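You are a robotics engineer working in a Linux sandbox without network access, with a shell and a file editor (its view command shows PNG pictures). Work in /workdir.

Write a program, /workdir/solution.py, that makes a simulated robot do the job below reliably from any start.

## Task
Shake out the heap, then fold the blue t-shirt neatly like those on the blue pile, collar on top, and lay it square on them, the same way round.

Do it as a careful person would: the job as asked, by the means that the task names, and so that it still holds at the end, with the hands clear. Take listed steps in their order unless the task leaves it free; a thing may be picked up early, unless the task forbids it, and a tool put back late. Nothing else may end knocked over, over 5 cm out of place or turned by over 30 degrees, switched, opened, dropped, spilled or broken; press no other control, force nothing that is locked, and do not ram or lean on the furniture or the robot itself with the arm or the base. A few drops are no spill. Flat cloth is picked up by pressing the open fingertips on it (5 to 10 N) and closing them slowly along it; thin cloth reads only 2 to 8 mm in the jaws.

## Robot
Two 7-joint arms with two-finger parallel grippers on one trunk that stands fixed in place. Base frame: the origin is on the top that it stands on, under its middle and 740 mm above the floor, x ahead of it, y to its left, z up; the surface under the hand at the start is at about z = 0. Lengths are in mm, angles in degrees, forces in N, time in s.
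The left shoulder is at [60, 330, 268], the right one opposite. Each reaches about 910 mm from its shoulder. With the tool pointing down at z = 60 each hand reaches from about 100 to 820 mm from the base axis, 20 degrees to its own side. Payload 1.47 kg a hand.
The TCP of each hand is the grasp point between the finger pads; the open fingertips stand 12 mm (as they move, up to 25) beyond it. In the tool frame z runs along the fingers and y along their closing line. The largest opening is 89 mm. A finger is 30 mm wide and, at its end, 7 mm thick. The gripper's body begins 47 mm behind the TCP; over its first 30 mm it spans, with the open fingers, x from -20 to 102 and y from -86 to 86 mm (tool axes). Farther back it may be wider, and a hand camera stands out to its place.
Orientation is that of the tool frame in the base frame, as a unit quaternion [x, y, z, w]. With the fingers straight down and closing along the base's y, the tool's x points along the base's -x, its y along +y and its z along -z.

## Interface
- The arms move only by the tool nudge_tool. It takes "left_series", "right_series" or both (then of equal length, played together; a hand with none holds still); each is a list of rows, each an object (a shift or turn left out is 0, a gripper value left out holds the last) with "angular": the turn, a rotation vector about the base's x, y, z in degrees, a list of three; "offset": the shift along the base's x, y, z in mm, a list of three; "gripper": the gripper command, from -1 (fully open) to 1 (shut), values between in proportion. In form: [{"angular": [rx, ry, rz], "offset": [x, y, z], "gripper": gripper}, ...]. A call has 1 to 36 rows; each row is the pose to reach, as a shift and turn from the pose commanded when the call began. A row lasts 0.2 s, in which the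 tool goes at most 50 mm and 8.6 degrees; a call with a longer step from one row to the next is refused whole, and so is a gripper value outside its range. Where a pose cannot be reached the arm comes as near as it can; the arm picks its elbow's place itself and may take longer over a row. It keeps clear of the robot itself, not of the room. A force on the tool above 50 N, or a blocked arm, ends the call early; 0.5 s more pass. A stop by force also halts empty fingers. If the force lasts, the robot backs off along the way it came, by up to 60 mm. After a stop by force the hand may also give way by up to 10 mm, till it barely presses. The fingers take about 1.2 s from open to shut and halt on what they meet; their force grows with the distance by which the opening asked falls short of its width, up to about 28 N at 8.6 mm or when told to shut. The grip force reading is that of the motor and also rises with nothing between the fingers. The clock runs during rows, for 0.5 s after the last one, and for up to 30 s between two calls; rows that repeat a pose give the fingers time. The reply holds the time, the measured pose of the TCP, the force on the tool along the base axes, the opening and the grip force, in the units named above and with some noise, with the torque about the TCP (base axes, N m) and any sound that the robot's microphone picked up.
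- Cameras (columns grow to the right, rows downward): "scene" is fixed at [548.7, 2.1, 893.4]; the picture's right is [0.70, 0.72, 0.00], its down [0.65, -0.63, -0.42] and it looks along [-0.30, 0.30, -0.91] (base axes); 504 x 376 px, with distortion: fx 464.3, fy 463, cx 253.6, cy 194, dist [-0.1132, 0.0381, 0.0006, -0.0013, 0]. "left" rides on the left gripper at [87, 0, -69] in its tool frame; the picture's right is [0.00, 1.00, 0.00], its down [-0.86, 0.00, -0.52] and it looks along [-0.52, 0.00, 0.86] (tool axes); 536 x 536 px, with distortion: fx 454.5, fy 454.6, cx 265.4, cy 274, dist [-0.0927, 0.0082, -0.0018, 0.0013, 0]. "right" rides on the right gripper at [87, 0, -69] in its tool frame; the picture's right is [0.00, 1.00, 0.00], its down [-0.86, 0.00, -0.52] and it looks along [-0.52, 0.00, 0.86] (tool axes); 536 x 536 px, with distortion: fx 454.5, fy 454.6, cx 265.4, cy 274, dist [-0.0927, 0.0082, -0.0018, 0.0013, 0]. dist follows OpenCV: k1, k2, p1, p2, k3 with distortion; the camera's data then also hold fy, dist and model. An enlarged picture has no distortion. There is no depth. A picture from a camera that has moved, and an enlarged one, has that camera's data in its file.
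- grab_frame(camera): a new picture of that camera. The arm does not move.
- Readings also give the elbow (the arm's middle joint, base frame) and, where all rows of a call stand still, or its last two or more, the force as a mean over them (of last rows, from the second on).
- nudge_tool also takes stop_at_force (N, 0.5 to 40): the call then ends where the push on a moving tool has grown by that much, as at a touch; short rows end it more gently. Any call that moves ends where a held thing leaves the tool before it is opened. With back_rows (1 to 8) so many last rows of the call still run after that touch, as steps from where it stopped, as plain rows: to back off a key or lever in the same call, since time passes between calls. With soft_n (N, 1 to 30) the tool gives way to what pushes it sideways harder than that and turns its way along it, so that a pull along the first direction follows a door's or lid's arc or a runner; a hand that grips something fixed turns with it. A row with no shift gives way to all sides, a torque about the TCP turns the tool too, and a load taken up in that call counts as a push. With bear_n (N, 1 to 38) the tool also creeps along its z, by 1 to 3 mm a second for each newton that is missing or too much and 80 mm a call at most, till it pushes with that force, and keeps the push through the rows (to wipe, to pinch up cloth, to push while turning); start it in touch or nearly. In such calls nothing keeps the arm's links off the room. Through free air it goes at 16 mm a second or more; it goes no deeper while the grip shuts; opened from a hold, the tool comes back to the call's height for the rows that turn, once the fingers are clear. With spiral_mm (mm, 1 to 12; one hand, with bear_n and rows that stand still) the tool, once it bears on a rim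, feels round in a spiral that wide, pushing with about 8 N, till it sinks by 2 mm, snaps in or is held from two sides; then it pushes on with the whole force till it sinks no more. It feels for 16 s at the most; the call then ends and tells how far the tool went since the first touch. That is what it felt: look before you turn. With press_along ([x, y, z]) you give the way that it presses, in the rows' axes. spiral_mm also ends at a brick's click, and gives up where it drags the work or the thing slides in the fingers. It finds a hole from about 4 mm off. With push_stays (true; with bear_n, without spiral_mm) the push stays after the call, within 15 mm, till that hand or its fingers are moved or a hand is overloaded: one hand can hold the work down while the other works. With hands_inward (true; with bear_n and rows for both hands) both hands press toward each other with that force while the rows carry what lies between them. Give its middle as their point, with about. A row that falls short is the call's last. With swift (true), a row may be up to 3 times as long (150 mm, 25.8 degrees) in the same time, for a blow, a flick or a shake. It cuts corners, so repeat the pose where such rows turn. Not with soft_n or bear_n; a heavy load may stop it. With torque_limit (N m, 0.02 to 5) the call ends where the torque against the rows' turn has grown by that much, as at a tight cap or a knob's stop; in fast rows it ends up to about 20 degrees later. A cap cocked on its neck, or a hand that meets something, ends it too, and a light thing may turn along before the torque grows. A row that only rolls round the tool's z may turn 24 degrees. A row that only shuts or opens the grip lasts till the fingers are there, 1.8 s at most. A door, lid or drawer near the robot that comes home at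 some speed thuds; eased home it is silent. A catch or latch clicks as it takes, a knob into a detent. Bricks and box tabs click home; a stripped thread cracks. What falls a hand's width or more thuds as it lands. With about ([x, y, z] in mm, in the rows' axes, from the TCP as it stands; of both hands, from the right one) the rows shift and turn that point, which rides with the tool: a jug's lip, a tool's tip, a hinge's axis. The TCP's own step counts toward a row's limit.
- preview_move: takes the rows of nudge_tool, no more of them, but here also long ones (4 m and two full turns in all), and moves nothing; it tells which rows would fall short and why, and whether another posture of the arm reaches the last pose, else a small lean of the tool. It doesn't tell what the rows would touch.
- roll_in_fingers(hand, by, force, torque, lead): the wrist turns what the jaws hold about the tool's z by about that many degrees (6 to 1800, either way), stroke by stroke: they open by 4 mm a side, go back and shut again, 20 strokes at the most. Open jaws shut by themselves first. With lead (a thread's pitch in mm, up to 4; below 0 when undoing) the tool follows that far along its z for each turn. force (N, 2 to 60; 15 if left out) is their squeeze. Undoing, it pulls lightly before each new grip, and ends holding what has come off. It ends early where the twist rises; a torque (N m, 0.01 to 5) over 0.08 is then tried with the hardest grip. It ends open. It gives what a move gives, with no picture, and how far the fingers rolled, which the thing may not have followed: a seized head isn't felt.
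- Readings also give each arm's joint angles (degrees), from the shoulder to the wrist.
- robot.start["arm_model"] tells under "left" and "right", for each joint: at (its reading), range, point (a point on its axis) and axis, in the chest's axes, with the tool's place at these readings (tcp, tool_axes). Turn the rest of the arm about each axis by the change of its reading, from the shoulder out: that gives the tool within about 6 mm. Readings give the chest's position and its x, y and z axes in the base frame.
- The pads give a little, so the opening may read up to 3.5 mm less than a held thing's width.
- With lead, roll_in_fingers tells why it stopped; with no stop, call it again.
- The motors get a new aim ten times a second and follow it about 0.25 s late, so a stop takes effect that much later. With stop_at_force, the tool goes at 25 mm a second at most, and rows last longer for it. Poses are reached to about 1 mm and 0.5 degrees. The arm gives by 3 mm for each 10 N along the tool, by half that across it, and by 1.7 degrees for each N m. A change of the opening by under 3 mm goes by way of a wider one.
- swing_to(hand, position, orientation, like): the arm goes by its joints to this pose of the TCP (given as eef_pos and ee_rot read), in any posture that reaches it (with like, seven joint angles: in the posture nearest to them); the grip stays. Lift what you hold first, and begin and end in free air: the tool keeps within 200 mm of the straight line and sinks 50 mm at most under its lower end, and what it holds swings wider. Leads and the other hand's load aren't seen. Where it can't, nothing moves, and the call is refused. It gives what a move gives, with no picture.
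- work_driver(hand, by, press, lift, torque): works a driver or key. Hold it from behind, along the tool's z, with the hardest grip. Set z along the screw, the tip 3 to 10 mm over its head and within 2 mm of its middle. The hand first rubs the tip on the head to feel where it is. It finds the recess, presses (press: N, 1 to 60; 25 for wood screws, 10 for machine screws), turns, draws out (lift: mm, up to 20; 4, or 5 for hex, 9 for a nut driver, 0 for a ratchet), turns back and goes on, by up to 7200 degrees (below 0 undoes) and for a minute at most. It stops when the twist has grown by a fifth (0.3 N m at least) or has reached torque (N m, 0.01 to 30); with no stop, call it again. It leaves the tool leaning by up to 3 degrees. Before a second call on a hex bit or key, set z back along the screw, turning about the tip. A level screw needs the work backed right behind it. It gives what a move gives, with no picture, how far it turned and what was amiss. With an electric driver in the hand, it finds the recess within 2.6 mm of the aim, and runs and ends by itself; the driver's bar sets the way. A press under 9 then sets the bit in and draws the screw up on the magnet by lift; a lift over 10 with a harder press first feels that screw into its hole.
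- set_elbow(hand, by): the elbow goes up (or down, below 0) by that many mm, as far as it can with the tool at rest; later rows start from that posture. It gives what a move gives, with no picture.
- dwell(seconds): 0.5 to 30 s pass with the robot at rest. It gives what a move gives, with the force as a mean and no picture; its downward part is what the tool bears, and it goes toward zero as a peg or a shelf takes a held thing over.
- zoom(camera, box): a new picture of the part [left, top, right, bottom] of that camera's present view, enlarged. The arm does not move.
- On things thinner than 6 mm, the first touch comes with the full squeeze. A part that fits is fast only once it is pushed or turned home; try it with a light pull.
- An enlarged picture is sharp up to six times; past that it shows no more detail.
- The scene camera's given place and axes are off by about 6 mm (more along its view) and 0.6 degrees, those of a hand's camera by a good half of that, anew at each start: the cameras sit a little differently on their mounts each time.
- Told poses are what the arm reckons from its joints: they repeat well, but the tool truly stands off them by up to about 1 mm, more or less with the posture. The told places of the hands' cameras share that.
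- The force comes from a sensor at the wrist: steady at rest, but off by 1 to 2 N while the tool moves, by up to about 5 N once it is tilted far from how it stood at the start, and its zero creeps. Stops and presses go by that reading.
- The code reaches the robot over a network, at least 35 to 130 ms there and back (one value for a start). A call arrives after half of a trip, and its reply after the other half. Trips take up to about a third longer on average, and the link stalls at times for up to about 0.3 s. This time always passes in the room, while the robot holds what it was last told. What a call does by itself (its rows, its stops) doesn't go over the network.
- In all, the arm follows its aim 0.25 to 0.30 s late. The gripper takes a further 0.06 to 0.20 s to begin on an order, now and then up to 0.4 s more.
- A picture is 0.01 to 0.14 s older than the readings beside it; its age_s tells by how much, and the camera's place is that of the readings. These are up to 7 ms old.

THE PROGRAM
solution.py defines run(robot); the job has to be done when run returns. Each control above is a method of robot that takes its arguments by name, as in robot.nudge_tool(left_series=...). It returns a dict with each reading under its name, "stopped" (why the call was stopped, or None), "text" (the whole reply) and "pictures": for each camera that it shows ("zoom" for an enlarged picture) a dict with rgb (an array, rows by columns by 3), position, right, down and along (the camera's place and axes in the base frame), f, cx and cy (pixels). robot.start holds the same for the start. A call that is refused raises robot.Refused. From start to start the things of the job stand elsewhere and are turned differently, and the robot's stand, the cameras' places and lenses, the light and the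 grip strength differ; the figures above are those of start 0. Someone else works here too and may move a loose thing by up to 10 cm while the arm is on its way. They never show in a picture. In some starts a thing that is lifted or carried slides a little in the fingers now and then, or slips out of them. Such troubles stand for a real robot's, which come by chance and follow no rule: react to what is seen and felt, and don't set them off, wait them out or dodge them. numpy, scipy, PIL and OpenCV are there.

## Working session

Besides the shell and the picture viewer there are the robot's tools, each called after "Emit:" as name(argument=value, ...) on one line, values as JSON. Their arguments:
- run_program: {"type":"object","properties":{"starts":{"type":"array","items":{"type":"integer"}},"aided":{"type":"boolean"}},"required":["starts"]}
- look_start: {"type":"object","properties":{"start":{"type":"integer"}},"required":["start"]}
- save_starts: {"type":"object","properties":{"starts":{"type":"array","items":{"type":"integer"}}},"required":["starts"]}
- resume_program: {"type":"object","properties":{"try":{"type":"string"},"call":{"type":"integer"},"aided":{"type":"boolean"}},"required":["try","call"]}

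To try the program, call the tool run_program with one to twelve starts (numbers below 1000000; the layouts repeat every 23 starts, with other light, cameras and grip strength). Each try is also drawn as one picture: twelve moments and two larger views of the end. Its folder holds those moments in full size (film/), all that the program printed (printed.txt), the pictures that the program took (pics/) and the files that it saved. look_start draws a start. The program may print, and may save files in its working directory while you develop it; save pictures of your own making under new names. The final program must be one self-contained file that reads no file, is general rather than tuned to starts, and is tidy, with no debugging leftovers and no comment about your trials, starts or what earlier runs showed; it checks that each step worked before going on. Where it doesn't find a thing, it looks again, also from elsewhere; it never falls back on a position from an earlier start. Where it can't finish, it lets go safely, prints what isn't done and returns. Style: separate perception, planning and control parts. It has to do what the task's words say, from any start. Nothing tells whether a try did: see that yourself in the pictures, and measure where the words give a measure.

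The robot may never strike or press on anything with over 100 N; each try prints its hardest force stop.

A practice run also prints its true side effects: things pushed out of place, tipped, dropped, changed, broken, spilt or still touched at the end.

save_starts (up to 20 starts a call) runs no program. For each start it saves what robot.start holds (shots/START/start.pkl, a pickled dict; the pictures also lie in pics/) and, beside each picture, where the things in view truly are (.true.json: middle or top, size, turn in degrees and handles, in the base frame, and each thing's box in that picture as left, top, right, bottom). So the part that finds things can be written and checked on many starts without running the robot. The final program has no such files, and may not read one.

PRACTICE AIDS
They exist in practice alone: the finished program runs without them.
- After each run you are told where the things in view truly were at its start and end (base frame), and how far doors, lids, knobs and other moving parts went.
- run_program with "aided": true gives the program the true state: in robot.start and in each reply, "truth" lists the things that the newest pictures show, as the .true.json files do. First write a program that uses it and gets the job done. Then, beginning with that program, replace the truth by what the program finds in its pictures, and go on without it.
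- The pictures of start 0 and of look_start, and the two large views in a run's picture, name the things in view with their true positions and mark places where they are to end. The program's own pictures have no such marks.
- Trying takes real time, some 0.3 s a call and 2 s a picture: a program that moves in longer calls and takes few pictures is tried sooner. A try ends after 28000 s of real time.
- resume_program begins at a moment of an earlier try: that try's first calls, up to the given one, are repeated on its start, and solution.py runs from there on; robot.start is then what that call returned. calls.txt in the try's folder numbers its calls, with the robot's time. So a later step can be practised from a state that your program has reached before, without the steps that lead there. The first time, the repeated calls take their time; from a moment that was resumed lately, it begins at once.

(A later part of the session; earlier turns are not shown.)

Emit:
run_program(starts=[2,25,48,71,94,117,140,163,186,209,232,255], aided=true)

```text
start 2: the program ran to its end; ended at 60 s after 24 calls; force stops 0; side effects: none; picture: runs/009_start2/film.png
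truly, at the start (base frame, mm): blue t-shirt middle [531.0, 228.0, 36.0], its own corners (two of the hem, then the upper outer ends) [[475.0, 283.0, 2.0], [534.0, 240.0, 2.0], [501.0, 129.0, 1.0], [550.0, 325.0, 1.0]], the middle of its top edge [582.0, 161.0, 5.0], 19% lying open; folded blue t-shirt middle [404.0, 491.0, 31.0], turned -135.0 degrees; folded blue t-shirt middle [413.0, 486.0, 10.0], turned -137.0 degrees
truly, at the end (base frame, mm): blue t-shirt middle [382.0, 77.0, 6.0], its own corners (two of the hem, then the upper outer ends) [[635.0, 46.0, 16.0], [417.0, -161.0, 22.0], [211.0, -16.0, 1.0], [448.0, 322.0, 6.0]], the middle of its top edge [235.0, 213.0, 4.0], 87% lying open
'own_corners': [[427, 219, 2], [209, -12, 6], [310, -207, 1], [653, 84, 1]], 'lies_open': 0.66, 'neck': [421, 13, 3]}
#14 [ 446.7] t=37.0 over stop=None []
     l [419.8, 200.2, 29.3] F [0.2, -0.1, 0.1] gap 34.0 0.2 J [-10, 8, 28, 147, -9, 25, 73]
     r [226.1, -3.9, 30.1] F [0.0, 0.1, 0.0] gap 34.0 0.1 J [84, 5, -20, 150, 4, 25, 12]
#15 [ 493.7] t=39.3 pinch stop=None []
     l [422.1, 199.7, 26.8] F [-0.1, -0.8, 6.1] gap 3.6 5.8 J [-10, 9, 28, 146, -10, 25, 74]
     r [227.7, -3.3, 26.9] F [0.3, -1.8, 7.4] gap 5.6 3.9 J [83, 5, -20, 150, 5, 24, 11]
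#16 [ 542.0] t=42.3 lift stop=None []
     l [482.7, 181.4, 496.1] F [0.2, 0.2, -0.8] gap 3.2 4.4 J [-7, 5, 30, 66, -3, 109, 71]
     r [302.5, -36.6, 496.9] F [0.1, -0.1, -0.5] gap 2.7 27.9 J [78, -10, -23, 81, -4, 108, 4]
#17 [ 587.1] t=46.3 shake stop=None []
     l [482.6, 180.4, 497.0] F [0.0, -0.1, -0.3] gap 3.2 4.4 J [-6, 5, 29, 65, -3, 109, 71]
     r [303.2, -36.7, 497.3] F [-0.1, -0.1, -0.1] gap 2.7 27.7 J [77, -10, -22, 81, -4, 108, 4]
#18 [ 589.6] look left
     T {'centre': [391, 64, 258], 'top_z': 486, 'own_corners': [[493, 192, 477], [292, -48, 472], [278, -66, 125], [466, 220, 127]], 'lies_open': 0.14, 'neck': [385, 67, 58]}
#19 [ 591.6] look right
     T {'centre': [392, 64, 258], 'top_z': 486, 'own_corners': [[493, 192, 476], [292, -48, 472], [280, -68, 125], [465, 216, 126]], 'lies_open': 0.14, 'neck': [386, 66, 57]}
#20 [ 670.2] t=52.0 lay stop=None []
     l [628.6, 37.6, 29.9] F [0.2, -0.4, 1.5] gap 3.2 4.9 J [7, 50, 27, 81, -25, 54, 86]
     r [429.5, -160.9, 30.9] F [0.3, -0.4, 1.1] gap 2.7 28.5 J [64, 13, -37, 141, 17, 28, -34]
#21 [ 705.7] t=55.4 open stop=None []
     l [628.2, 38.4, 119.4] F [0.1, -0.1, 0.1] gap 49.6 0.0 J [6, 42, 29, 79, -21, 63, 84]
     r [430.0, -161.2, 120.6] F [-0.1, 0.1, 0.0] gap 50.3 0.0 J [67, -3, -43, 139, -3, 43, -18]
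#22 [ 708.5] t=57.9 park stop=None []
     l [420.3, 206.2, 329.9] F [0.0, 0.7, 0.0] gap 88.7 0.0 J [-12, -21, 25, 119, 9, 80, 60]
     r [279.5, -250.0, 299.8] F [0.0, 0.2, -0.2] gap 88.7 0.0 J [57, -55, -22, 143, -18, 90, -6]
#23 [ 711.2] t=59.9 view stop=None []
     l [355.6, 55.9, 496.2] F [-0.4, -1.5, -1.6] gap 88.7 0.1 J [-23, -14, 70, 81, -17, 106, 90]
     r [279.5, -250.0, 299.8] F [0.2, 0.1, 0.1] gap 88.7 0.0 J [57, -55, -22, 143, -18, 90, -6]
#24 [ 712.4] look left
     T {'centre': [382, 77, 6], 'top_z': 36, 'own_corners': [[635, 46, 16], [417, -161, 22], [211, -16, 1], [448, 322, 6]], 'lies_open': 0.87, 'neck': [235, 213, 4]}

start 25: the program ran to its end; ended at 54 s after 23 calls; force stops 0; side effects: none; picture: runs/009_start25/film.png
truly, at the start (base frame, mm): blue t-shirt middle [531.0, 228.0, 36.0], its own corners (two of the hem, then the upper outer ends) [[475.0, 283.0, 2.0], [534.0, 240.0, 2.0], [501.0, 129.0, 1.0], [550.0, 325.0, 1.0]], the middle of its top edge [582.0, 161.0, 5.0], 19% lying open; folded blue t-shirt middle [404.0, 491.0, 31.0], turned -135.0 degrees; folded blue t-shirt middle [413.0, 486.0, 10.0], turned -137.0 degrees
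truly, at the end (base frame, mm): blue t-shirt middle [380.0, 63.0, 7.0], its own corners (two of the hem, then the upper outer ends) [[625.0, 35.0, 13.0], [402.0, -151.0, 9.0], [284.0, -21.0, 1.0], [451.0, 248.0, 10.0]], the middle of its top edge [219.0, 190.0, 3.0], 79% lying open
38, 'own_corners': [[453, 234, 2], [288, -3, 2], [377, -189, 1], [672, 89, 18]], 'lies_open': 0.61, 'neck': [471, 42, 3]}
#13 [ 485.5] t=32.7 over stop=None []
     l [449.5, 215.0, 28.7] F [-0.1, 0.2, 0.0] gap 34.0 0.0 J [-24, 14, 39, 142, -19, 28, 85]
     r [304.7, 7.8, 29.1] F [0.3, -0.1, 0.5] gap 34.0 0.1 J [51, 12, 2, 139, 0, 27, 0]
#14 [ 518.9] t=35.1 pinch stop=None []
     l [451.9, 214.2, 26.4] F [-0.6, 0.3, 9.0] gap 2.8 10.9 J [-24, 14, 38, 141, -20, 27, 86]
     r [307.0, 8.7, 27.0] F [0.6, -0.3, 7.0] gap 4.4 28.4 J [51, 12, 2, 139, 0, 27, 0]
#15 [ 567.8] t=38.2 lift stop=None []
     l [473.2, 168.4, 496.5] F [-0.1, -0.1, -0.3] gap 2.8 10.3 J [-19, 5, 45, 66, -4, 110, 74]
     r [311.7, -25.4, 496.4] F [-0.1, 0.1, -0.1] gap 4.4 28.3 J [45, -6, 4, 78, 0, 108, 0]
#16 [ 624.7] t=42.1 shake stop=None []
     l [472.8, 169.3, 496.9] F [-0.1, -0.3, -0.5] gap 2.8 10.6 J [-20, 5, 46, 66, -4, 109, 74]
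     r [311.9, -25.6, 496.5] F [0.0, 0.0, -0.1] gap 4.4 28.5 J [48, -6, 2, 78, 0, 108, 0]
#17 [ 627.4] look left
     T {'centre': [382, 53, 267], 'top_z': 487, 'own_corners': [[480, 179, 474], [289, -41, 462], [256, -51, 150], [477, 205, 141]], 'lies_open': 0.15, 'neck': [366, 47, 65]}
#18 [ 629.9] look right
     T {'centre': [381, 54, 267], 'top_z': 487, 'own_corners': [[480, 179, 474], [289, -41, 462], [256, -46, 150], [476, 205, 141]], 'lies_open': 0.15, 'neck': [365, 48, 65]}
#19 [ 699.4] t=47.3 lay stop=None []
     l [618.3, 26.1, 30.0] F [-0.2, -0.2, 1.8] gap 2.8 10.6 J [1, 53, 38, 81, -36, 57, 93]
     r [439.8, -151.5, 30.7] F [0.0, 0.4, 2.2] gap 4.4 27.4 J [36, 12, -11, 139, 5, 28, -24]
#20 [ 724.1] t=49.9 open stop=None []
     l [616.9, 26.3, 119.4] F [0.1, 0.2, -0.4] gap 49.6 0.1 J [0, 46, 42, 79, -31, 66, 91]
     r [439.9, -151.1, 119.9] F [-0.2, -0.1, -0.1] gap 50.0 0.0 J [37, 0, -12, 136, 0, 43, -20]
#21 [ 731.7] t=52.5 park stop=None []
     l [421.3, 206.7, 330.6] F [-0.4, -0.2, 0.1] gap 88.8 0.1 J [-31, -26, 40, 118, 17, 82, 52]
     r [280.0, -250.1, 299.7] F [-0.1, 0.3, -0.2] gap 88.8 0.1 J [34, -50, -9, 144, -7, 85, -21]
#22 [ 734.7] t=54.3 view stop=None []
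     l [356.1, 56.5, 496.2] F [0.4, -0.1, -0.2] gap 88.8 0.1 J [-42, -35, 66, 81, 2, 103, 73]
     r [280.3, -249.8, 299.7] F [0.1, 0.2, -0.1] gap 88.8 0.1 J [34, -50, -9, 144, -7, 86, -21]
#23 [ 736.2] look left
     T {'centre': [380, 63, 7], 'top_z': 37, 'own_corners': [[625, 35, 13], [402, -151, 9], [284, -21, 1], [451, 248, 10]], 'lies_open': 0.79, 'neck': [219, 190, 3]}

start 48: the program ran to its end; ended at 56 s after 24 calls; force stops 0; side effects: none; picture: runs/009_start48/film.png
truly, at the start (base frame, mm): blue t-shirt middle [531.0, 228.0, 36.0], its own corners (two of the hem, then the upper outer ends) [[475.0, 283.0, 2.0], [534.0, 240.0, 2.0], [501.0, 129.0, 1.0], [550.0, 325.0, 1.0]], the middle of its top edge [582.0, 161.0, 5.0], 19% lying open; folded blue t-shirt middle [404.0, 491.0, 31.0], turned -135.0 degrees; folded blue t-shirt middle [413.0, 486.0, 10.0], turned -137.0 degrees
truly, at the end (base frame, mm): blue t-shirt middle [383.0, 71.0, 6.0], its own corners (two of the hem, then the upper outer ends) [[624.0, 51.0, 7.0], [414.0, -162.0, 11.0], [264.0, -23.0, 1.0], [457.0, 307.0, 6.0]], the middle of its top edge [223.0, 198.0, 4.0], 83% lying open
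corners': [[468, 239, 7], [262, 13, 1], [366, -192, 1], [664, 110, 1]], 'lies_open': 0.62, 'neck': [439, 37, 2]}
#14 [ 490.7] t=34.1 over stop=None []
     l [460.7, 220.1, 28.7] F [-0.1, -0.1, 0.1] gap 34.0 0.0 J [-15, 14, 29, 139, -14, 28, 73]
     r [279.2, 21.0, 29.5] F [-0.3, 0.2, 0.1] gap 34.0 0.0 J [86, 13, -27, 140, 12, 28, 1]
#15 [ 531.4] t=36.5 pinch stop=None []
     l [463.3, 219.1, 26.8] F [0.6, -1.1, 5.5] gap 3.2 7.7 J [-14, 14, 28, 139, -15, 28, 74]
     r [280.3, 21.9, 27.4] F [0.3, -0.5, 5.8] gap 5.2 6.5 J [86, 13, -26, 140, 12, 27, 1]
#16 [ 571.2] t=39.5 lift stop=None []
     l [478.4, 176.7, 496.6] F [-0.2, 0.1, -0.3] gap 3.2 7.1 J [-11, 4, 34, 66, -3, 109, 72]
     r [307.3, -31.9, 496.3] F [-0.3, 0.1, -0.4] gap 4.3 4.9 J [83, -9, -27, 80, -4, 108, 4]
#17 [ 620.8] t=43.4 shake stop=None []
     l [478.6, 176.0, 497.4] F [-0.2, 0.0, -0.4] gap 3.2 6.2 J [-10, 4, 33, 66, -2, 109, 72]
     r [307.1, -32.5, 497.4] F [0.0, -0.2, -0.4] gap 4.8 4.6 J [83, -9, -28, 80, -4, 108, 4]
#18 [ 624.6] look left
     T {'centre': [388, 62, 263], 'top_z': 487, 'own_corners': [[488, 189, 473], [298, -43, 470], [251, -51, 146], [474, 201, 125]], 'lies_open': 0.15, 'neck': [377, 55, 63]}
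#19 [ 627.9] look right
     T {'centre': [387, 62, 263], 'top_z': 487, 'own_corners': [[488, 189, 473], [298, -43, 470], [249, -48, 147], [470, 200, 125]], 'lies_open': 0.14, 'neck': [373, 59, 63]}
#20 [ 696.3] t=48.5 lay stop=None []
     l [623.4, 32.9, 29.6] F [0.2, 0.0, 0.7] gap 3.2 6.7 J [5, 50, 30, 82, -28, 55, 89]
     r [434.6, -158.4, 30.6] F [-0.3, -0.1, 3.3] gap 5.2 6.1 J [71, 16, -44, 140, 23, 29, -37]
#21 [ 729.6] t=51.3 open stop=None []
     l [623.8, 32.8, 119.7] F [-0.1, 0.1, 0.4] gap 50.0 0.1 J [5, 43, 32, 79, -23, 64, 86]
     r [434.1, -156.7, 119.4] F [-0.4, 0.0, 0.2] gap 50.0 0.0 J [78, -2, -53, 138, -3, 43, -17]
#22 [ 732.8] t=53.9 park stop=None []
     l [420.2, 206.6, 329.8] F [-0.1, -0.2, 0.1] gap 88.8 0.0 J [-18, -23, 30, 119, 11, 80, 57]
     r [280.2, -250.5, 300.3] F [-0.5, 0.0, 0.1] gap 88.8 0.2 J [60, -57, -24, 143, -20, 91, -3]
#23 [ 736.4] t=55.8 view stop=None []
     l [355.6, 56.3, 496.3] F [0.2, 0.0, 1.3] gap 88.8 0.0 J [-32, -21, 71, 81, -10, 105, 85]
     r [280.1, -250.4, 300.4] F [-0.2, -0.2, -0.1] gap 88.8 0.1 J [60, -57, -24, 143, -20, 91, -3]
#24 [ 738.0] look left
     T {'centre': [383, 71, 6], 'top_z': 32, 'own_corners': [[624, 51, 7], [414, -162, 11], [264, -23, 1], [457, 307, 6]], 'lies_open': 0.83, 'neck': [223, 198, 4]}

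start 71: the program ran to its end; ended at 61 s after 24 calls; force stops 0; side effects: none; picture: runs/009_start71/film.png
truly, at the start (base frame, mm): blue t-shirt middle [531.0, 228.0, 36.0], its own corners (two of the hem, then the upper outer ends) [[475.0, 283.0, 2.0], [534.0, 241.0, 2.0], [501.0, 129.0, 1.0], [550.0, 326.0, 1.0]], the middle of its top edge [582.0, 161.0, 5.0], 19% lying open; folded blue t-shirt middle [404.0, 491.0, 31.0], turned -135.0 degrees; folded blue t-shirt middle [413.0, 486.0, 10.0], turned -137.0 degrees
truly, at the end (base frame, mm): blue t-shirt middle [387.0, 71.0, 5.0], its own corners (two of the hem, then the upper outer ends) [[636.0, 40.0, 15.0], [443.0, -179.0, 18.0], [221.0, -37.0, 1.0], [461.0, 316.0, 2.0]], the middle of its top edge [235.0, 205.0, 2.0], 93% lying open
': 29, 'own_corners': [[416, 238, 2], [239, -20, 5], [361, -194, 1], [684, 122, 1]], 'lies_open': 0.66, 'neck': [470, 25, 2]}
#14 [ 509.9] t=37.5 over stop=None []
     l [413.2, 219.0, 29.2] F [0.0, 0.0, 0.1] gap 34.3 0.1 J [-5, 6, 22, 149, -5, 25, 76]
     r [255.5, -10.6, 29.4] F [0.2, 0.2, 0.1] gap 34.3 0.0 J [86, 6, -26, 148, 7, 25, -2]
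#15 [ 541.4] t=40.0 pinch stop=None []
     l [415.1, 218.2, 26.8] F [0.3, -1.2, 6.0] gap 3.1 8.0 J [-5, 6, 21, 149, -6, 24, 77]
     r [256.7, -8.9, 27.2] F [0.7, -0.1, 5.7] gap 4.7 5.9 J [85, 7, -25, 148, 8, 24, -2]
#16 [ 591.3] t=43.2 lift stop=None []
     l [481.6, 178.2, 496.7] F [-0.6, -0.4, -0.5] gap 2.7 7.7 J [-1, 5, 23, 65, -1, 109, 71]
     r [303.7, -36.0, 496.8] F [-0.2, 0.3, -1.0] gap 4.7 6.2 J [80, -10, -25, 81, -4, 108, 4]
#17 [ 662.3] t=47.8 shake stop=None []
     l [481.1, 179.1, 497.5] F [0.0, 0.1, -0.2] gap 2.7 7.8 J [-7, 5, 30, 65, -2, 109, 72]
     r [304.2, -35.6, 496.6] F [0.0, 0.4, -0.9] gap 4.7 6.1 J [78, -10, -23, 81, -4, 108, 3]
#18 [ 667.7] look left
     T {'centre': [374, 70, 264], 'top_z': 489, 'own_corners': [[491, 191, 478], [293, -45, 471], [233, -69, 142], [487, 236, 130]], 'lies_open': 0.16, 'neck': [343, 88, 65]}
#19 [ 670.5] look right
     T {'centre': [383, 63, 263], 'top_z': 489, 'own_corners': [[491, 191, 478], [293, -45, 471], [257, -84, 139], [508, 214, 127]], 'lies_open': 0.13, 'neck': [361, 72, 63]}
#20 [ 725.8] t=53.1 lay stop=None []
     l [627.2, 34.8, 31.4] F [0.0, -0.1, 2.8] gap 2.7 7.8 J [11, 48, 22, 82, -21, 52, 84]
     r [431.2, -160.2, 31.2] F [-0.2, 0.0, 1.3] gap 5.1 6.9 J [67, 14, -41, 141, 20, 29, -35]
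#21 [ 749.2] t=55.8 open stop=None []
     l [626.9, 36.2, 118.7] F [0.1, 0.1, -0.2] gap 49.9 0.0 J [9, 41, 25, 79, -19, 63, 83]
     r [430.7, -159.9, 120.8] F [0.0, 0.2, -0.7] gap 50.3 0.0 J [73, -3, -48, 139, -4, 43, -17]
#22 [ 755.9] t=59.2 park stop=None []
     l [420.9, 205.8, 330.9] F [0.2, 0.3, 0.4] gap 88.9 0.1 J [-8, -20, 22, 118, 7, 80, 61]
     r [280.0, -250.0, 299.2] F [0.3, 0.1, -0.4] gap 88.9 0.1 J [58, -56, -23, 143, -19, 90, -5]
#23 [ 758.5] t=61.2 view stop=None []
     l [355.5, 56.4, 495.9] F [-0.1, -0.2, -0.1] gap 88.9 0.1 J [-13, -9, 65, 81, -22, 108, 95]
     r [280.0, -249.9, 299.2] F [0.2, 0.1, -0.5] gap 88.9 0.0 J [58, -56, -23, 143, -19, 90, -5]
#24 [ 760.0] look left
     T {'centre': [387, 71, 5], 'top_z': 32, 'own_corners': [[636, 40, 15], [443, -179, 18], [221, -37, 1], [461, 316, 2]], 'lies_open': 0.93, 'neck': [235, 205, 2]}

start 94: the program ran to its end; ended at 60 s after 23 calls; force stops 0; side effects: none; picture: runs/009_start94/film.png
truly, at the start (base frame, mm): blue t-shirt middle [531.0, 228.0, 36.0], its own corners (two of the hem, then the upper outer ends) [[475.0, 283.0, 2.0], [534.0, 240.0, 2.0], [501.0, 129.0, 1.0], [550.0, 325.0, 1.0]], the middle of its top edge [582.0, 161.0, 5.0], 19% lying open; folded blue t-shirt middle [404.0, 491.0, 31.0], turned -135.0 degrees; folded blue t-shirt middle [413.0, 486.0, 10.0], turned -137.0 degrees
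truly, at the end (base frame, mm): blue t-shirt middle [382.0, 83.0, 6.0], its own corners (two of the hem, then the upper outer ends) [[632.0, 39.0, 16.0], [430.0, -164.0, 13.0], [210.0, -22.0, 1.0], [443.0, 262.0, 8.0]], the middle of its top edge [229.0, 220.0, 2.0], 90% lying open
corners': [[459, 225, 2], [251, -11, 2], [359, -197, 1], [658, 71, 18]], 'lies_open': 0.62, 'neck': [455, 25, 2]}
#13 [ 507.1] t=34.4 over stop=None []
     l [453.3, 206.2, 29.1] F [-0.1, 0.1, 0.3] gap 33.6 0.2 J [-103, -22, 123, 139, 34, 33, 40]
     r [268.6, -2.8, 29.3] F [0.2, -0.2, 0.1] gap 34.0 0.1 J [41, 8, 15, 146, -4, 25, 12]
#14 [ 538.9] t=36.8 pinch stop=None []
     l [454.5, 205.0, 26.9] F [0.9, -0.7, 5.6] gap 3.6 5.5 J [-104, -22, 124, 138, 36, 33, 39]
     r [269.8, -1.7, 27.6] F [-0.3, -0.9, 6.3] gap 3.2 7.4 J [41, 8, 15, 146, -4, 25, 12]
#15 [ 589.5] t=40.4 lift stop=None []
     l [482.0, 179.2, 496.5] F [0.0, 0.0, -0.4] gap 3.2 3.5 J [-42, 12, 77, 65, -13, 110, 79]
     r [303.5, -35.3, 497.6] F [0.3, 0.0, -0.2] gap 3.2 6.9 J [35, -9, 12, 81, 2, 108, -1]
#16 [ 661.1] t=46.3 shake stop=None []
     l [482.1, 178.9, 497.4] F [0.0, -0.6, 0.1] gap 3.2 2.9 J [-40, 12, 74, 65, -12, 111, 79]
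     r [303.7, -36.3, 496.8] F [0.3, 0.1, -0.4] gap 3.2 7.0 J [34, -9, 13, 81, 2, 108, -2]
#17 [ 664.5] look left
     T {'centre': [394, 64, 256], 'top_z': 488, 'own_corners': [[490, 190, 473], [293, -47, 473], [268, -43, 128], [466, 220, 148]], 'lies_open': 0.16, 'neck': [398, 55, 53]}
#18 [ 666.9] look right
     T {'centre': [383, 72, 256], 'top_z': 488, 'own_corners': [[491, 190, 473], [293, -47, 473], [250, -32, 129], [449, 231, 152]], 'lies_open': 0.13, 'neck': [374, 74, 53]}
#19 [ 722.2] t=51.3 lay stop=None []
     l [627.5, 36.1, 30.1] F [0.0, 0.0, 0.6] gap 3.2 3.3 J [-121, -57, 134, 80, 43, 61, 50]
     r [430.1, -160.6, 30.6] F [-0.3, -0.1, 0.4] gap 3.2 7.6 J [26, 10, -1, 142, 1, 27, -21]
#20 [ 747.8] t=54.6 open stop=None []
     l [626.6, 36.6, 119.4] F [0.0, 0.2, 0.0] gap 50.4 0.2 J [-120, -50, 130, 77, 38, 69, 52]
     r [430.3, -159.8, 119.1] F [0.2, 0.0, 0.0] gap 50.0 0.1 J [26, -2, -1, 139, 0, 42, -20]
#21 [ 752.0] t=58.1 park stop=None []
     l [420.9, 205.9, 331.4] F [0.2, -0.2, 0.2] gap 88.8 0.1 J [-42, -31, 46, 118, 22, 84, 47]
     r [281.0, -249.8, 301.1] F [-0.2, 0.0, -0.2] gap 88.8 0.1 J [25, -49, -3, 143, -2, 85, -26]
#22 [ 754.0] t=59.9 view stop=None []
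     l [355.2, 56.7, 495.5] F [0.1, 0.3, -0.2] gap 88.8 0.0 J [-48, -43, 62, 81, 11, 104, 66]
     r [280.9, -249.7, 301.1] F [0.3, -0.1, -0.1] gap 88.8 0.0 J [25, -49, -3, 144, -2, 85, -26]
#23 [ 755.5] look left
     T {'centre': [382, 83, 6], 'top_z': 27, 'own_corners': [[632, 39, 16], [430, -164, 13], [210, -22, 1], [443, 262, 8]], 'lies_open': 0.9, 'neck': [229, 220, 2]}

start 117: the program ran to its end; ended at 58 s after 24 calls; force stops 0; side effects: none; picture: runs/009_start117/film.png
truly, at the start (base frame, mm): blue t-shirt middle [531.0, 228.0, 36.0], its own corners (two of the hem, then the upper outer ends) [[475.0, 283.0, 2.0], [534.0, 240.0, 2.0], [501.0, 129.0, 1.0], [550.0, 325.0, 1.0]], the middle of its top edge [582.0, 161.0, 5.0], 19% lying open; folded blue t-shirt middle [404.0, 491.0, 31.0], turned -135.0 degrees; folded blue t-shirt middle [413.0, 486.0, 10.0], turned -137.0 degrees
truly, at the end (base frame, mm): blue t-shirt middle [386.0, 61.0, 8.0], its own corners (two of the hem, then the upper outer ends) [[630.0, 31.0, 19.0], [418.0, -158.0, 7.0], [277.0, -9.0, 1.0], [449.0, 268.0, 1.0]], the middle of its top edge [221.0, 181.0, 2.0], 76% lying open
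corners': [[474, 230, 2], [267, 13, 1], [356, -199, 1], [661, 99, 1]], 'lies_open': 0.61, 'neck': [433, -12, 2]}
#14 [ 501.4] t=35.3 over stop=None []
     l [466.1, 211.1, 28.6] F [0.2, 0.1, 0.0] gap 34.0 0.1 J [-11, 14, 26, 138, -15, 28, 74]
     r [285.0, 21.1, 29.7] F [0.4, -0.1, -0.2] gap 34.0 0.0 J [79, 13, -21, 140, 10, 27, 3]
#15 [ 543.9] t=37.7 pinch stop=None []
     l [468.5, 211.0, 26.8] F [-0.5, -0.9, 7.7] gap 2.3 27.5 J [-11, 15, 26, 138, -15, 28, 74]
     r [286.3, 22.0, 27.3] F [0.1, -0.4, 6.1] gap 3.9 27.7 J [79, 13, -20, 139, 11, 27, 2]
#16 [ 586.7] t=40.8 lift stop=None []
     l [476.7, 172.4, 496.5] F [0.0, 0.1, -0.1] gap 2.3 28.4 J [-8, 4, 32, 66, -2, 109, 72]
     r [308.8, -29.8, 496.9] F [0.8, -0.4, -0.2] gap 3.9 28.0 J [76, -9, -22, 80, -3, 107, 3]
#17 [ 652.5] t=44.9 shake stop=None []
     l [476.7, 173.5, 496.6] F [0.1, 0.2, 0.0] gap 2.3 27.2 J [-16, 5, 40, 66, -3, 109, 73]
     r [308.7, -29.8, 496.8] F [0.5, -0.9, -0.2] gap 3.9 27.7 J [78, -8, -24, 80, -4, 107, 3]
#18 [ 655.8] look left
     T {'centre': [417, 24, 273], 'top_z': 486, 'own_corners': [[485, 185, 478], [297, -43, 471], [330, -93, 152], [572, 126, 138]], 'lies_open': 0.29, 'neck': [434, -18, 73]}
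#19 [ 658.4] look right
     T {'centre': [402, 35, 269], 'top_z': 486, 'own_corners': [[486, 185, 478], [297, -43, 471], [291, -63, 148], [542, 151, 129]], 'lies_open': 0.23, 'neck': [408, 4, 68]}
#20 [ 731.9] t=49.8 lay stop=None []
     l [621.8, 29.5, 30.8] F [-0.6, 0.0, 1.9] gap 2.3 27.5 J [6, 50, 30, 82, -28, 54, 89]
     r [436.7, -155.2, 31.5] F [0.1, -0.4, 2.4] gap 4.4 27.6 J [65, 15, -38, 140, 19, 29, -34]
#21 [ 764.2] t=52.4 open stop=None []
     l [621.7, 30.5, 119.2] F [0.1, 0.2, -0.1] gap 49.2 0.0 J [4, 43, 33, 79, -25, 64, 87]
     r [436.4, -155.2, 119.9] F [0.6, -0.4, 0.5] gap 49.7 0.1 J [70, -1, -45, 137, -1, 43, -19]
#22 [ 769.7] t=55.2 park stop=None []
     l [420.2, 206.1, 330.0] F [0.0, 0.0, -0.1] gap 88.8 0.1 J [-20, -23, 32, 118, 12, 81, 57]
     r [279.7, -250.1, 299.8] F [0.6, -0.2, 0.1] gap 88.3 0.1 J [57, -55, -22, 143, -18, 90, -6]
#23 [ 772.1] t=57.8 view stop=None []
     l [355.8, 56.6, 496.5] F [0.1, 0.1, -0.1] gap 88.8 0.1 J [-32, -24, 69, 82, -8, 104, 83]
     r [279.4, -249.6, 299.7] F [0.1, -0.6, 0.1] gap 88.3 0.1 J [57, -55, -22, 143, -18, 90, -6]
#24 [ 773.9] look left
     T {'centre': [386, 61, 8], 'top_z': 29, 'own_corners': [[630, 31, 19], [418, -158, 7], [277, -9, 1], [449, 268, 1]], 'lies_open': 0.76, 'neck': [221, 181, 2]}

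start 140: the program ran to its end; ended at 52 s after 24 calls; force stops 0; side effects: none; picture: runs/009_start140/film.png
truly, at the start (base frame, mm): blue t-shirt middle [531.0, 228.0, 36.0], its own corners (two of the hem, then the upper outer ends) [[475.0, 283.0, 2.0], [534.0, 240.0, 2.0], [501.0, 129.0, 1.0], [550.0, 325.0, 1.0]], the middle of its top edge [582.0, 161.0, 5.0], 19% lying open; folded blue t-shirt middle [404.0, 491.0, 31.0], turned -135.0 degrees; folded blue t-shirt middle [413.0, 486.0, 10.0], turned -137.0 degrees
truly, at the end (base frame, mm): blue t-shirt middle [442.0, -20.0, 8.0], its own corners (two of the hem, then the upper outer ends) [[424.0, 214.0, 2.0], [267.0, -14.0, 2.0], [317.0, -206.0, 1.0], [660.0, 87.0, 1.0]], the middle of its top edge [434.0, 6.0, 2.0], 62% lying open
gap 0.0 21.8 J [-4, -14, 33, 110, 7, 82, 40]
     r [285.8, -155.8, 228.4] F [-0.2, -0.3, 0.2] gap 0.0 22.1 J [86, -49, -39, 147, -29, 77, -23]
#17 [ 455.7] t=41.4 shake stop=stopped in row 5 (right hand): the arm was blocked (forearm on something outside); the commanded pose is now the measured one ['the right forearm leant on something, up to 41 N', 'stops so far: 3', 'stopped in row 5 (right hand): the arm was blocked (forearm on something outside); the commanded pose is now the measured one']
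     l [406.9, 98.4, 329.5] F [0.0, 0.1, 0.0] gap 0.0 21.8 J [-4, -15, 33, 113, 8, 78, 40]
     r [287.2, -155.0, 214.9] F [-0.1, -0.2, 0.2] gap 0.0 22.0 J [82, -48, -37, 150, -29, 72, -24]
#18 [ 458.0] look left
     T {'centre': [442, -20, 8], 'top_z': 32, 'own_corners': [[424, 214, 2], [267, -14, 2], [317, -206, 1], [660, 87, 1]], 'lies_open': 0.62, 'neck': [434, 6, 2]}
#19 [ 459.5] look right
     T {'centre': [442, -20, 8], 'top_z': 32, 'own_corners': [[424, 214, 2], [267, -14, 2], [317, -206, 1], [660, 87, 1]], 'lies_open': 0.62, 'neck': [434, 6, 2]}
#20 [ 463.1] t=44.0 lay stop=None ['left hand out of reach, approached as far as the arm can: row 7 (row 7: the arm is stretched; short by 3.0 mm and 1.0 degrees)', 'stops so far: 3']
     l [577.0, 52.2, 421.3] F [-0.1, 0.2, 0.0] gap 0.0 21.4 J [20, 42, 30, 24, -22, 115, -4]
     r [397.3, -160.4, 398.1] F [-0.2, -0.3, -0.1] gap 0.0 21.7 J [98, -34, -48, 105, -25, 97, -65]
#21 [ 467.6] t=47.2 open stop=None ['left hand out of reach, approached as far as the arm can: row 5 (row 5: the arm is stretched; short by 44.0 mm and 0.0 degrees)', 'stops so far: 3']
     l [576.2, 52.6, 422.6] F [0.2, 0.2, -0.1] gap 50.0 0.0 J [20, 41, 30, 25, -22, 115, -4]
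     r [397.3, -161.7, 443.1] F [0.2, -0.3, -0.2] gap 49.6 0.0 J [101, -31, -49, 95, -23, 104, -67]
#22 [ 471.8] t=50.4 park stop=None ['stops so far: 3']
     l [420.8, 206.2, 330.2] F [0.1, 0.0, 0.1] gap 88.8 0.0 J [-12, -21, 25, 119, 9, 80, 60]
     r [280.2, -249.1, 299.9] F [-0.3, -0.1, 0.1] gap 88.4 0.1 J [63, -57, -26, 143, -22, 91, -1]
#23 [ 475.1] t=52.2 view stop=None ['stops so far: 3']
     l [354.9, 56.2, 496.3] F [0.1, 0.1, 0.3] gap 88.8 0.1 J [-21, -13, 69, 81, -19, 107, 92]
     r [279.7, -249.5, 300.0] F [-0.3, -0.1, 0.0] gap 88.4 0.0 J [63, -58, -26, 143, -22, 92, -1]
#24 [ 476.7] look left
     T {'centre': [442, -20, 8], 'top_z': 32, 'own_corners': [[424, 214, 2], [267, -14, 2], [317, -206, 1], [660, 87, 1]], 'lies_open': 0.62, 'neck': [434, 6, 2]}

start 163: the program ran to its end; ended at 52 s after 23 calls; force stops 0; side effects: none; picture: runs/009_start163/film.png
truly, at the start (base frame, mm): blue t-shirt middle [531.0, 228.0, 36.0], its own corners (two of the hem, then the upper outer ends) [[475.0, 283.0, 2.0], [534.0, 241.0, 2.0], [501.0, 129.0, 1.0], [550.0, 326.0, 1.0]], the middle of its top edge [582.0, 161.0, 5.0], 19% lying open; folded blue t-shirt middle [404.0, 491.0, 31.0], turned -135.0 degrees; folded blue t-shirt middle [413.0, 486.0, 10.0], turned -137.0 degrees
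truly, at the end (base frame, mm): blue t-shirt middle [467.0, -31.0, 19.0], its own corners (two of the hem, then the upper outer ends) [[472.0, 114.0, 12.0], [341.0, -55.0, 7.0], [343.0, -192.0, 1.0], [578.0, 124.0, 1.0]], the middle of its top edge [472.0, -56.0, 2.0], 31% lying open
3, -0.2] gap 34.0 0.0 J [72, 9, -19, 144, 7, 27, -99]
#14 [ 554.8] t=35.2 pinch stop=None []
     l [459.6, 215.1, 27.1] F [-0.7, -1.3, 6.9] gap 2.4 17.4 J [-27, 16, 40, 139, -22, 29, -1]
     r [303.1, -15.9, 27.4] F [0.1, 1.1, 5.7] gap 4.0 7.4 J [71, 10, -18, 144, 7, 26, -99]
#15 [ 595.2] t=38.1 lift stop=None []
     l [483.9, 179.6, 497.2] F [0.0, -0.7, -0.1] gap 2.4 17.1 J [-23, 7, 49, 65, -5, 110, -15]
     r [303.4, -37.0, 496.2] F [0.4, 0.3, -0.3] gap 3.6 6.2 J [69, -10, -15, 81, -2, 107, -87]
#16 [ 658.3] t=42.2 shake stop=None []
     l [482.9, 179.6, 497.6] F [-0.1, -0.2, -0.2] gap 2.4 17.1 J [-28, 8, 56, 64, -7, 110, -14]
     r [303.2, -36.8, 496.5] F [0.4, 0.4, -0.5] gap 3.6 6.2 J [70, -10, -16, 81, -2, 108, -87]
#17 [ 663.7] look left
     T {'centre': [403, 45, 297], 'top_z': 486, 'own_corners': [[471, 191, 473], [277, -24, 467], [282, -97, 178], [485, 214, 173]], 'lies_open': 0.2, 'neck': [386, 44, 102]}
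#18 [ 666.6] look right
     T {'centre': [403, 45, 297], 'top_z': 485, 'own_corners': [[471, 191, 473], [277, -24, 467], [284, -96, 178], [486, 214, 173]], 'lies_open': 0.2, 'neck': [385, 44, 102]}
#19 [ 695.3] t=44.5 lay stop=None ['left hand out of reach, approached as far as the arm can: row 3 (row 3: the arm is stretched; short by 22.0 mm and 1.0 degrees)']
     l [555.1, 109.4, 472.7] F [-0.3, -0.6, -0.3] gap 2.4 18.0 J [14, 36, 34, 23, -23, 122, -11]
     r [379.9, -111.6, 468.0] F [0.3, 0.3, -0.3] gap 3.6 6.7 J [64, -12, -24, 88, -5, 103, -97]
#20 [ 810.8] t=47.2 open stop=None ['left hand out of reach, approached as far as the arm can: row 5 (row 5: the arm is stretched; short by 29.0 mm and 0.0 degrees)']
     l [554.9, 109.4, 473.2] F [0.0, -0.1, 0.1] gap 49.6 0.1 J [14, 36, 34, 23, -23, 122, -11]
     r [379.5, -111.1, 498.4] F [0.1, 0.0, 0.0] gap 50.4 0.0 J [63, -8, -24, 79, -3, 108, -99]
#21 [ 840.2] t=50.4 park stop=None []
     l [419.8, 206.5, 329.9] F [0.2, -0.1, 0.0] gap 88.3 0.1 J [-25, -24, 35, 119, 14, 81, 56]
     r [280.3, -249.6, 299.8] F [-0.1, 0.0, 0.2] gap 88.8 0.2 J [36, -50, -10, 144, -8, 86, -19]
#22 [ 842.6] t=52.3 view stop=None []
     l [355.1, 55.8, 496.6] F [1.2, -0.7, -0.4] gap 88.3 0.1 J [-36, -29, 68, 82, -3, 103, 78]
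     r [280.4, -249.6, 300.0] F [0.0, 0.0, 0.1] gap 88.8 0.1 J [36, -50, -10, 144, -8, 86, -19]
#23 [ 843.9] look left
     T {'centre': [467, -31, 19], 'top_z': 64, 'own_corners': [[472, 114, 12], [341, -55, 7], [343, -192, 1], [578, 124, 1]], 'lies_open': 0.31, 'neck': [472, -56, 2]}

start 186: the program ran to its end; ended at 54 s after 24 calls; force stops 0; side effects: none; picture: runs/009_start186/film.png
truly, at the start (base frame, mm): blue t-shirt middle [531.0, 228.0, 36.0], its own corners (two of the hem, then the upper outer ends) [[475.0, 283.0, 2.0], [534.0, 240.0, 2.0], [501.0, 129.0, 1.0], [550.0, 325.0, 1.0]], the middle of its top edge [582.0, 161.0, 5.0], 19% lying open; folded blue t-shirt middle [404.0, 491.0, 31.0], turned -135.0 degrees; folded blue t-shirt middle [413.0, 486.0, 10.0], turned -137.0 degrees
truly, at the end (base frame, mm): blue t-shirt middle [444.0, 2.0, 19.0], its own corners (two of the hem, then the upper outer ends) [[442.0, 155.0, 3.0], [322.0, -29.0, 2.0], [313.0, -151.0, 1.0], [545.0, 148.0, 1.0]], the middle of its top edge [431.0, -4.0, 2.0], 38% lying open
0.1] gap 33.5 0.0 J [102, 17, -44, 139, 24, 30, -98]
#15 [ 529.9] t=37.1 pinch stop=None []
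     l [476.9, 218.3, 27.3] F [-1.3, -0.2, 6.2] gap 2.8 5.3 J [-7, 15, 21, 137, -11, 28, -19]
     r [291.5, 19.0, 28.0] F [0.2, 0.5, 6.1] gap 2.8 9.4 J [101, 17, -43, 139, 24, 29, -99]
#16 [ 578.7] t=40.2 lift stop=None []
     l [481.7, 176.5, 497.1] F [-0.6, -0.7, -0.1] gap 2.8 5.3 J [-5, 5, 28, 65, -2, 110, -18]
     r [305.2, -33.8, 496.7] F [0.6, 0.3, -0.3] gap 2.8 9.3 J [108, -14, -45, 80, -10, 109, -79]
#17 [ 630.5] t=44.2 shake stop=None []
     l [481.4, 176.4, 497.2] F [-0.7, -0.5, 0.2] gap 2.8 4.6 J [-4, 5, 27, 65, -2, 109, -18]
     r [305.9, -33.7, 497.2] F [0.6, 0.0, -0.5] gap 2.8 9.5 J [108, -13, -46, 80, -10, 109, -79]
#18 [ 633.0] look left
     T {'centre': [401, 41, 291], 'top_z': 484, 'own_corners': [[469, 187, 473], [289, -23, 448], [284, -62, 177], [488, 179, 158]], 'lies_open': 0.19, 'neck': [386, 35, 93]}
#19 [ 635.0] look right
     T {'centre': [401, 41, 291], 'top_z': 484, 'own_corners': [[469, 187, 472], [289, -23, 448], [287, -61, 176], [488, 178, 158]], 'lies_open': 0.19, 'neck': [386, 34, 93]}
#20 [ 651.8] t=45.7 lay stop=None ['left hand out of reach, approached as far as the arm can: row 3 (row 3: the arm is stretched; short by 22.0 mm and 1.0 degrees)']
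     l [552.0, 106.0, 472.0] F [-0.3, -0.5, -0.1] gap 2.8 5.6 J [18, 36, 24, 22, -16, 122, -13]
     r [381.6, -108.7, 468.2] F [0.4, 0.6, -0.5] gap 2.8 9.8 J [105, -21, -51, 87, -17, 105, -86]
#21 [ 689.7] t=48.9 open stop=None ['left hand out of reach, approached as far as the arm can: row 5 (row 5: the arm is stretched; short by 29.0 mm and 0.0 degrees)']
     l [551.2, 105.8, 472.5] F [0.1, 0.2, 0.3] gap 49.6 0.1 J [18, 36, 23, 23, -16, 122, -13]
     r [381.1, -108.3, 498.9] F [0.4, -0.2, -0.3] gap 49.9 0.0 J [106, -16, -55, 78, -14, 110, -89]
#22 [ 692.7] t=51.9 park stop=None []
     l [420.1, 206.1, 330.8] F [-0.3, -0.2, 0.3] gap 88.3 0.1 J [-5, -20, 19, 119, 7, 80, 62]
     r [280.4, -249.6, 299.4] F [0.1, -0.5, -0.2] gap 88.7 0.0 J [61, -57, -25, 143, -21, 91, -2]
#23 [ 695.4] t=53.7 view stop=None []
     l [356.1, 56.6, 496.3] F [0.6, -0.2, 0.3] gap 88.3 0.1 J [-5, -7, 60, 80, -25, 109, 97]
     r [280.6, -249.3, 299.9] F [0.3, -0.4, -0.1] gap 88.7 0.1 J [61, -57, -25, 143, -21, 91, -2]
#24 [ 696.7] look left
     T {'centre': [444, 2, 19], 'top_z': 59, 'own_corners': [[442, 155, 3], [322, -29, 2], [313, -151, 1], [545, 148, 1]], 'lies_open': 0.38, 'neck': [431, -4, 2]}

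start 209: the program ran to its end; ended at 59 s after 24 calls; force stops 0; side effects: none; picture: runs/009_start209/film.png
truly, at the start (base frame, mm): blue t-shirt middle [531.0, 228.0, 36.0], its own corners (two of the hem, then the upper outer ends) [[475.0, 283.0, 2.0], [534.0, 240.0, 2.0], [501.0, 129.0, 1.0], [550.0, 325.0, 1.0]], the middle of its top edge [582.0, 161.0, 5.0], 19% lying open; folded blue t-shirt middle [404.0, 491.0, 31.0], turned -135.0 degrees; folded blue t-shirt middle [413.0, 486.0, 10.0], turned -137.0 degrees
truly, at the end (base frame, mm): blue t-shirt middle [440.0, -12.0, 8.0], its own corners (two of the hem, then the upper outer ends) [[424.0, 227.0, 3.0], [219.0, -4.0, 3.0], [310.0, -202.0, 1.0], [658.0, 96.0, 1.0]], the middle of its top edge [445.0, -7.0, 2.0], 65% lying open
 l [489.5, 185.9, 500.2] F [-0.5, 0.1, 0.3] gap 0.0 18.8 J [0, 6, 20, 63, -2, 110, -36]
     r [299.1, -40.8, 500.7] F [-0.4, 0.4, 0.1] gap 0.0 20.2 J [116, -18, -48, 81, -14, 110, -59]
#17 [ 523.5] t=48.2 shake stop=None ['hardest press of base, trunk or arm so far: 60 N', 'stops so far: 1']
     l [489.1, 185.8, 500.7] F [0.1, -0.1, 0.1] gap 0.0 19.2 J [-3, 6, 25, 63, -3, 110, -35]
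     r [299.4, -40.7, 500.3] F [-0.5, 0.4, -0.1] gap 0.0 19.9 J [114, -17, -47, 81, -14, 110, -60]
#18 [ 526.8] look left
     T {'centre': [440, -12, 8], 'top_z': 30, 'own_corners': [[424, 227, 3], [219, -4, 3], [310, -202, 1], [658, 96, 1]], 'lies_open': 0.65, 'neck': [445, -7, 2]}
#19 [ 528.3] look right
     T {'centre': [440, -12, 8], 'top_z': 30, 'own_corners': [[424, 227, 3], [219, -4, 3], [310, -202, 1], [658, 96, 1]], 'lies_open': 0.65, 'neck': [445, -7, 2]}
#20 [ 531.9] t=51.0 lay stop=None ['left hand out of reach, approached as far as the arm can: row 3 (row 3: the arm is stretched; short by 29.0 mm and 1.0 degrees)', 'hardest press of base, trunk or arm so far: 60 N', 'stops so far: 1']
     l [555.7, 119.6, 476.4] F [0.2, 0.1, 0.4] gap 0.0 19.3 J [16, 37, 25, 21, -18, 123, -30]
     r [373.9, -115.8, 470.6] F [-0.2, 0.5, 0.3] gap 0.0 20.2 J [110, -26, -51, 88, -21, 107, -65]
#21 [ 534.2] t=53.5 open stop=None ['left hand out of reach, approached as far as the arm can: row 5 (row 5: the arm is stretched; short by 44.0 mm and 0.0 degrees)', 'hardest press of base, trunk or arm so far: 60 N', 'stops so far: 1']
     l [555.1, 119.8, 477.6] F [-0.3, -0.1, 0.4] gap 50.5 0.0 J [17, 37, 24, 19, -18, 123, -31]
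     r [373.9, -116.3, 515.1] F [-0.3, 0.1, 0.2] gap 50.0 0.2 J [113, -19, -57, 75, -18, 114, -70]
#22 [ 538.8] t=57.2 park stop=None ['hardest press of base, trunk or arm so far: 60 N', 'stops so far: 1']
     l [420.4, 205.9, 328.9] F [0.1, 0.5, 0.1] gap 88.8 0.0 J [-8, -20, 22, 119, 7, 80, 61]
     r [279.7, -249.7, 300.3] F [0.2, 0.4, 0.3] gap 88.8 0.1 J [68, -60, -28, 142, -24, 93, 2]
#23 [ 540.5] t=59.1 view stop=None ['hardest press of base, trunk or arm so far: 60 N', 'stops so far: 1']
     l [356.0, 57.0, 496.9] F [-0.4, 0.2, -0.1] gap 88.8 0.1 J [-13, -9, 65, 81, -22, 107, 95]
     r [279.7, -249.7, 300.5] F [-0.4, 0.3, 0.3] gap 88.8 0.0 J [68, -60, -28, 142, -24, 93, 2]
#24 [ 542.5] look left
     T {'centre': [440, -12, 8], 'top_z': 30, 'own_corners': [[424, 227, 3], [219, -4, 3], [310, -202, 1], [658, 96, 1]], 'lies_open': 0.65, 'neck': [445, -7, 2]}

start 232: the program ran to its end; ended at 50 s after 23 calls; force stops 0; side effects: none; picture: runs/009_start232/film.png
truly, at the start (base frame, mm): blue t-shirt middle [531.0, 228.0, 36.0], its own corners (two of the hem, then the upper outer ends) [[475.0, 283.0, 2.0], [534.0, 240.0, 2.0], [501.0, 129.0, 1.0], [550.0, 325.0, 1.0]], the middle of its top edge [582.0, 161.0, 5.0], 19% lying open; folded blue t-shirt middle [404.0, 491.0, 31.0], turned -135.0 degrees; folded blue t-shirt middle [413.0, 486.0, 10.0], turned -137.0 degrees
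truly, at the end (base frame, mm): blue t-shirt middle [479.0, 22.0, 16.0], its own corners (two of the hem, then the upper outer ends) [[412.0, 201.0, 7.0], [309.0, -16.0, 4.0], [365.0, -159.0, 1.0], [640.0, 132.0, 16.0]], the middle of its top edge [490.0, 15.0, 2.0], 45% lying open
 0.2] gap 34.0 0.0 J [66, 7, -12, 146, 4, 25, -91]
#14 [ 595.0] t=33.7 pinch stop=None []
     l [464.6, 203.6, 27.2] F [-0.5, -1.7, 4.9] gap 2.3 24.0 J [-17, 16, 33, 138, -18, 29, -7]
     r [288.2, -17.9, 27.0] F [0.8, 1.4, 4.7] gap 3.7 8.3 J [66, 8, -12, 146, 3, 24, -90]
#15 [ 639.9] t=36.5 lift stop=None []
     l [484.1, 181.7, 497.3] F [-0.4, -0.2, -0.1] gap 2.3 23.3 J [-15, 6, 39, 65, -4, 109, -17]
     r [302.3, -39.4, 497.0] F [0.4, 0.6, -0.4] gap 3.7 8.5 J [64, -9, -11, 81, -1, 108, -88]
#16 [ 696.6] t=40.5 shake stop=None []
     l [484.9, 181.7, 496.6] F [-0.7, -0.5, -0.1] gap 2.3 23.9 J [-23, 7, 49, 64, -6, 110, -16]
     r [302.9, -39.6, 496.7] F [0.3, 0.3, -0.2] gap 3.7 9.1 J [63, -9, -11, 81, -1, 108, -88]
#17 [ 701.3] look left
     T {'centre': [458, 15, 293], 'top_z': 493, 'own_corners': [[474, 191, 472], [293, -33, 481], [366, -167, 176], [624, 127, 199]], 'lies_open': 0.42, 'neck': [509, -24, 100]}
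#18 [ 703.1] look right
     T {'centre': [459, 15, 293], 'top_z': 493, 'own_corners': [[473, 191, 472], [293, -32, 481], [366, -154, 169], [625, 128, 201]], 'lies_open': 0.44, 'neck': [514, -29, 103]}
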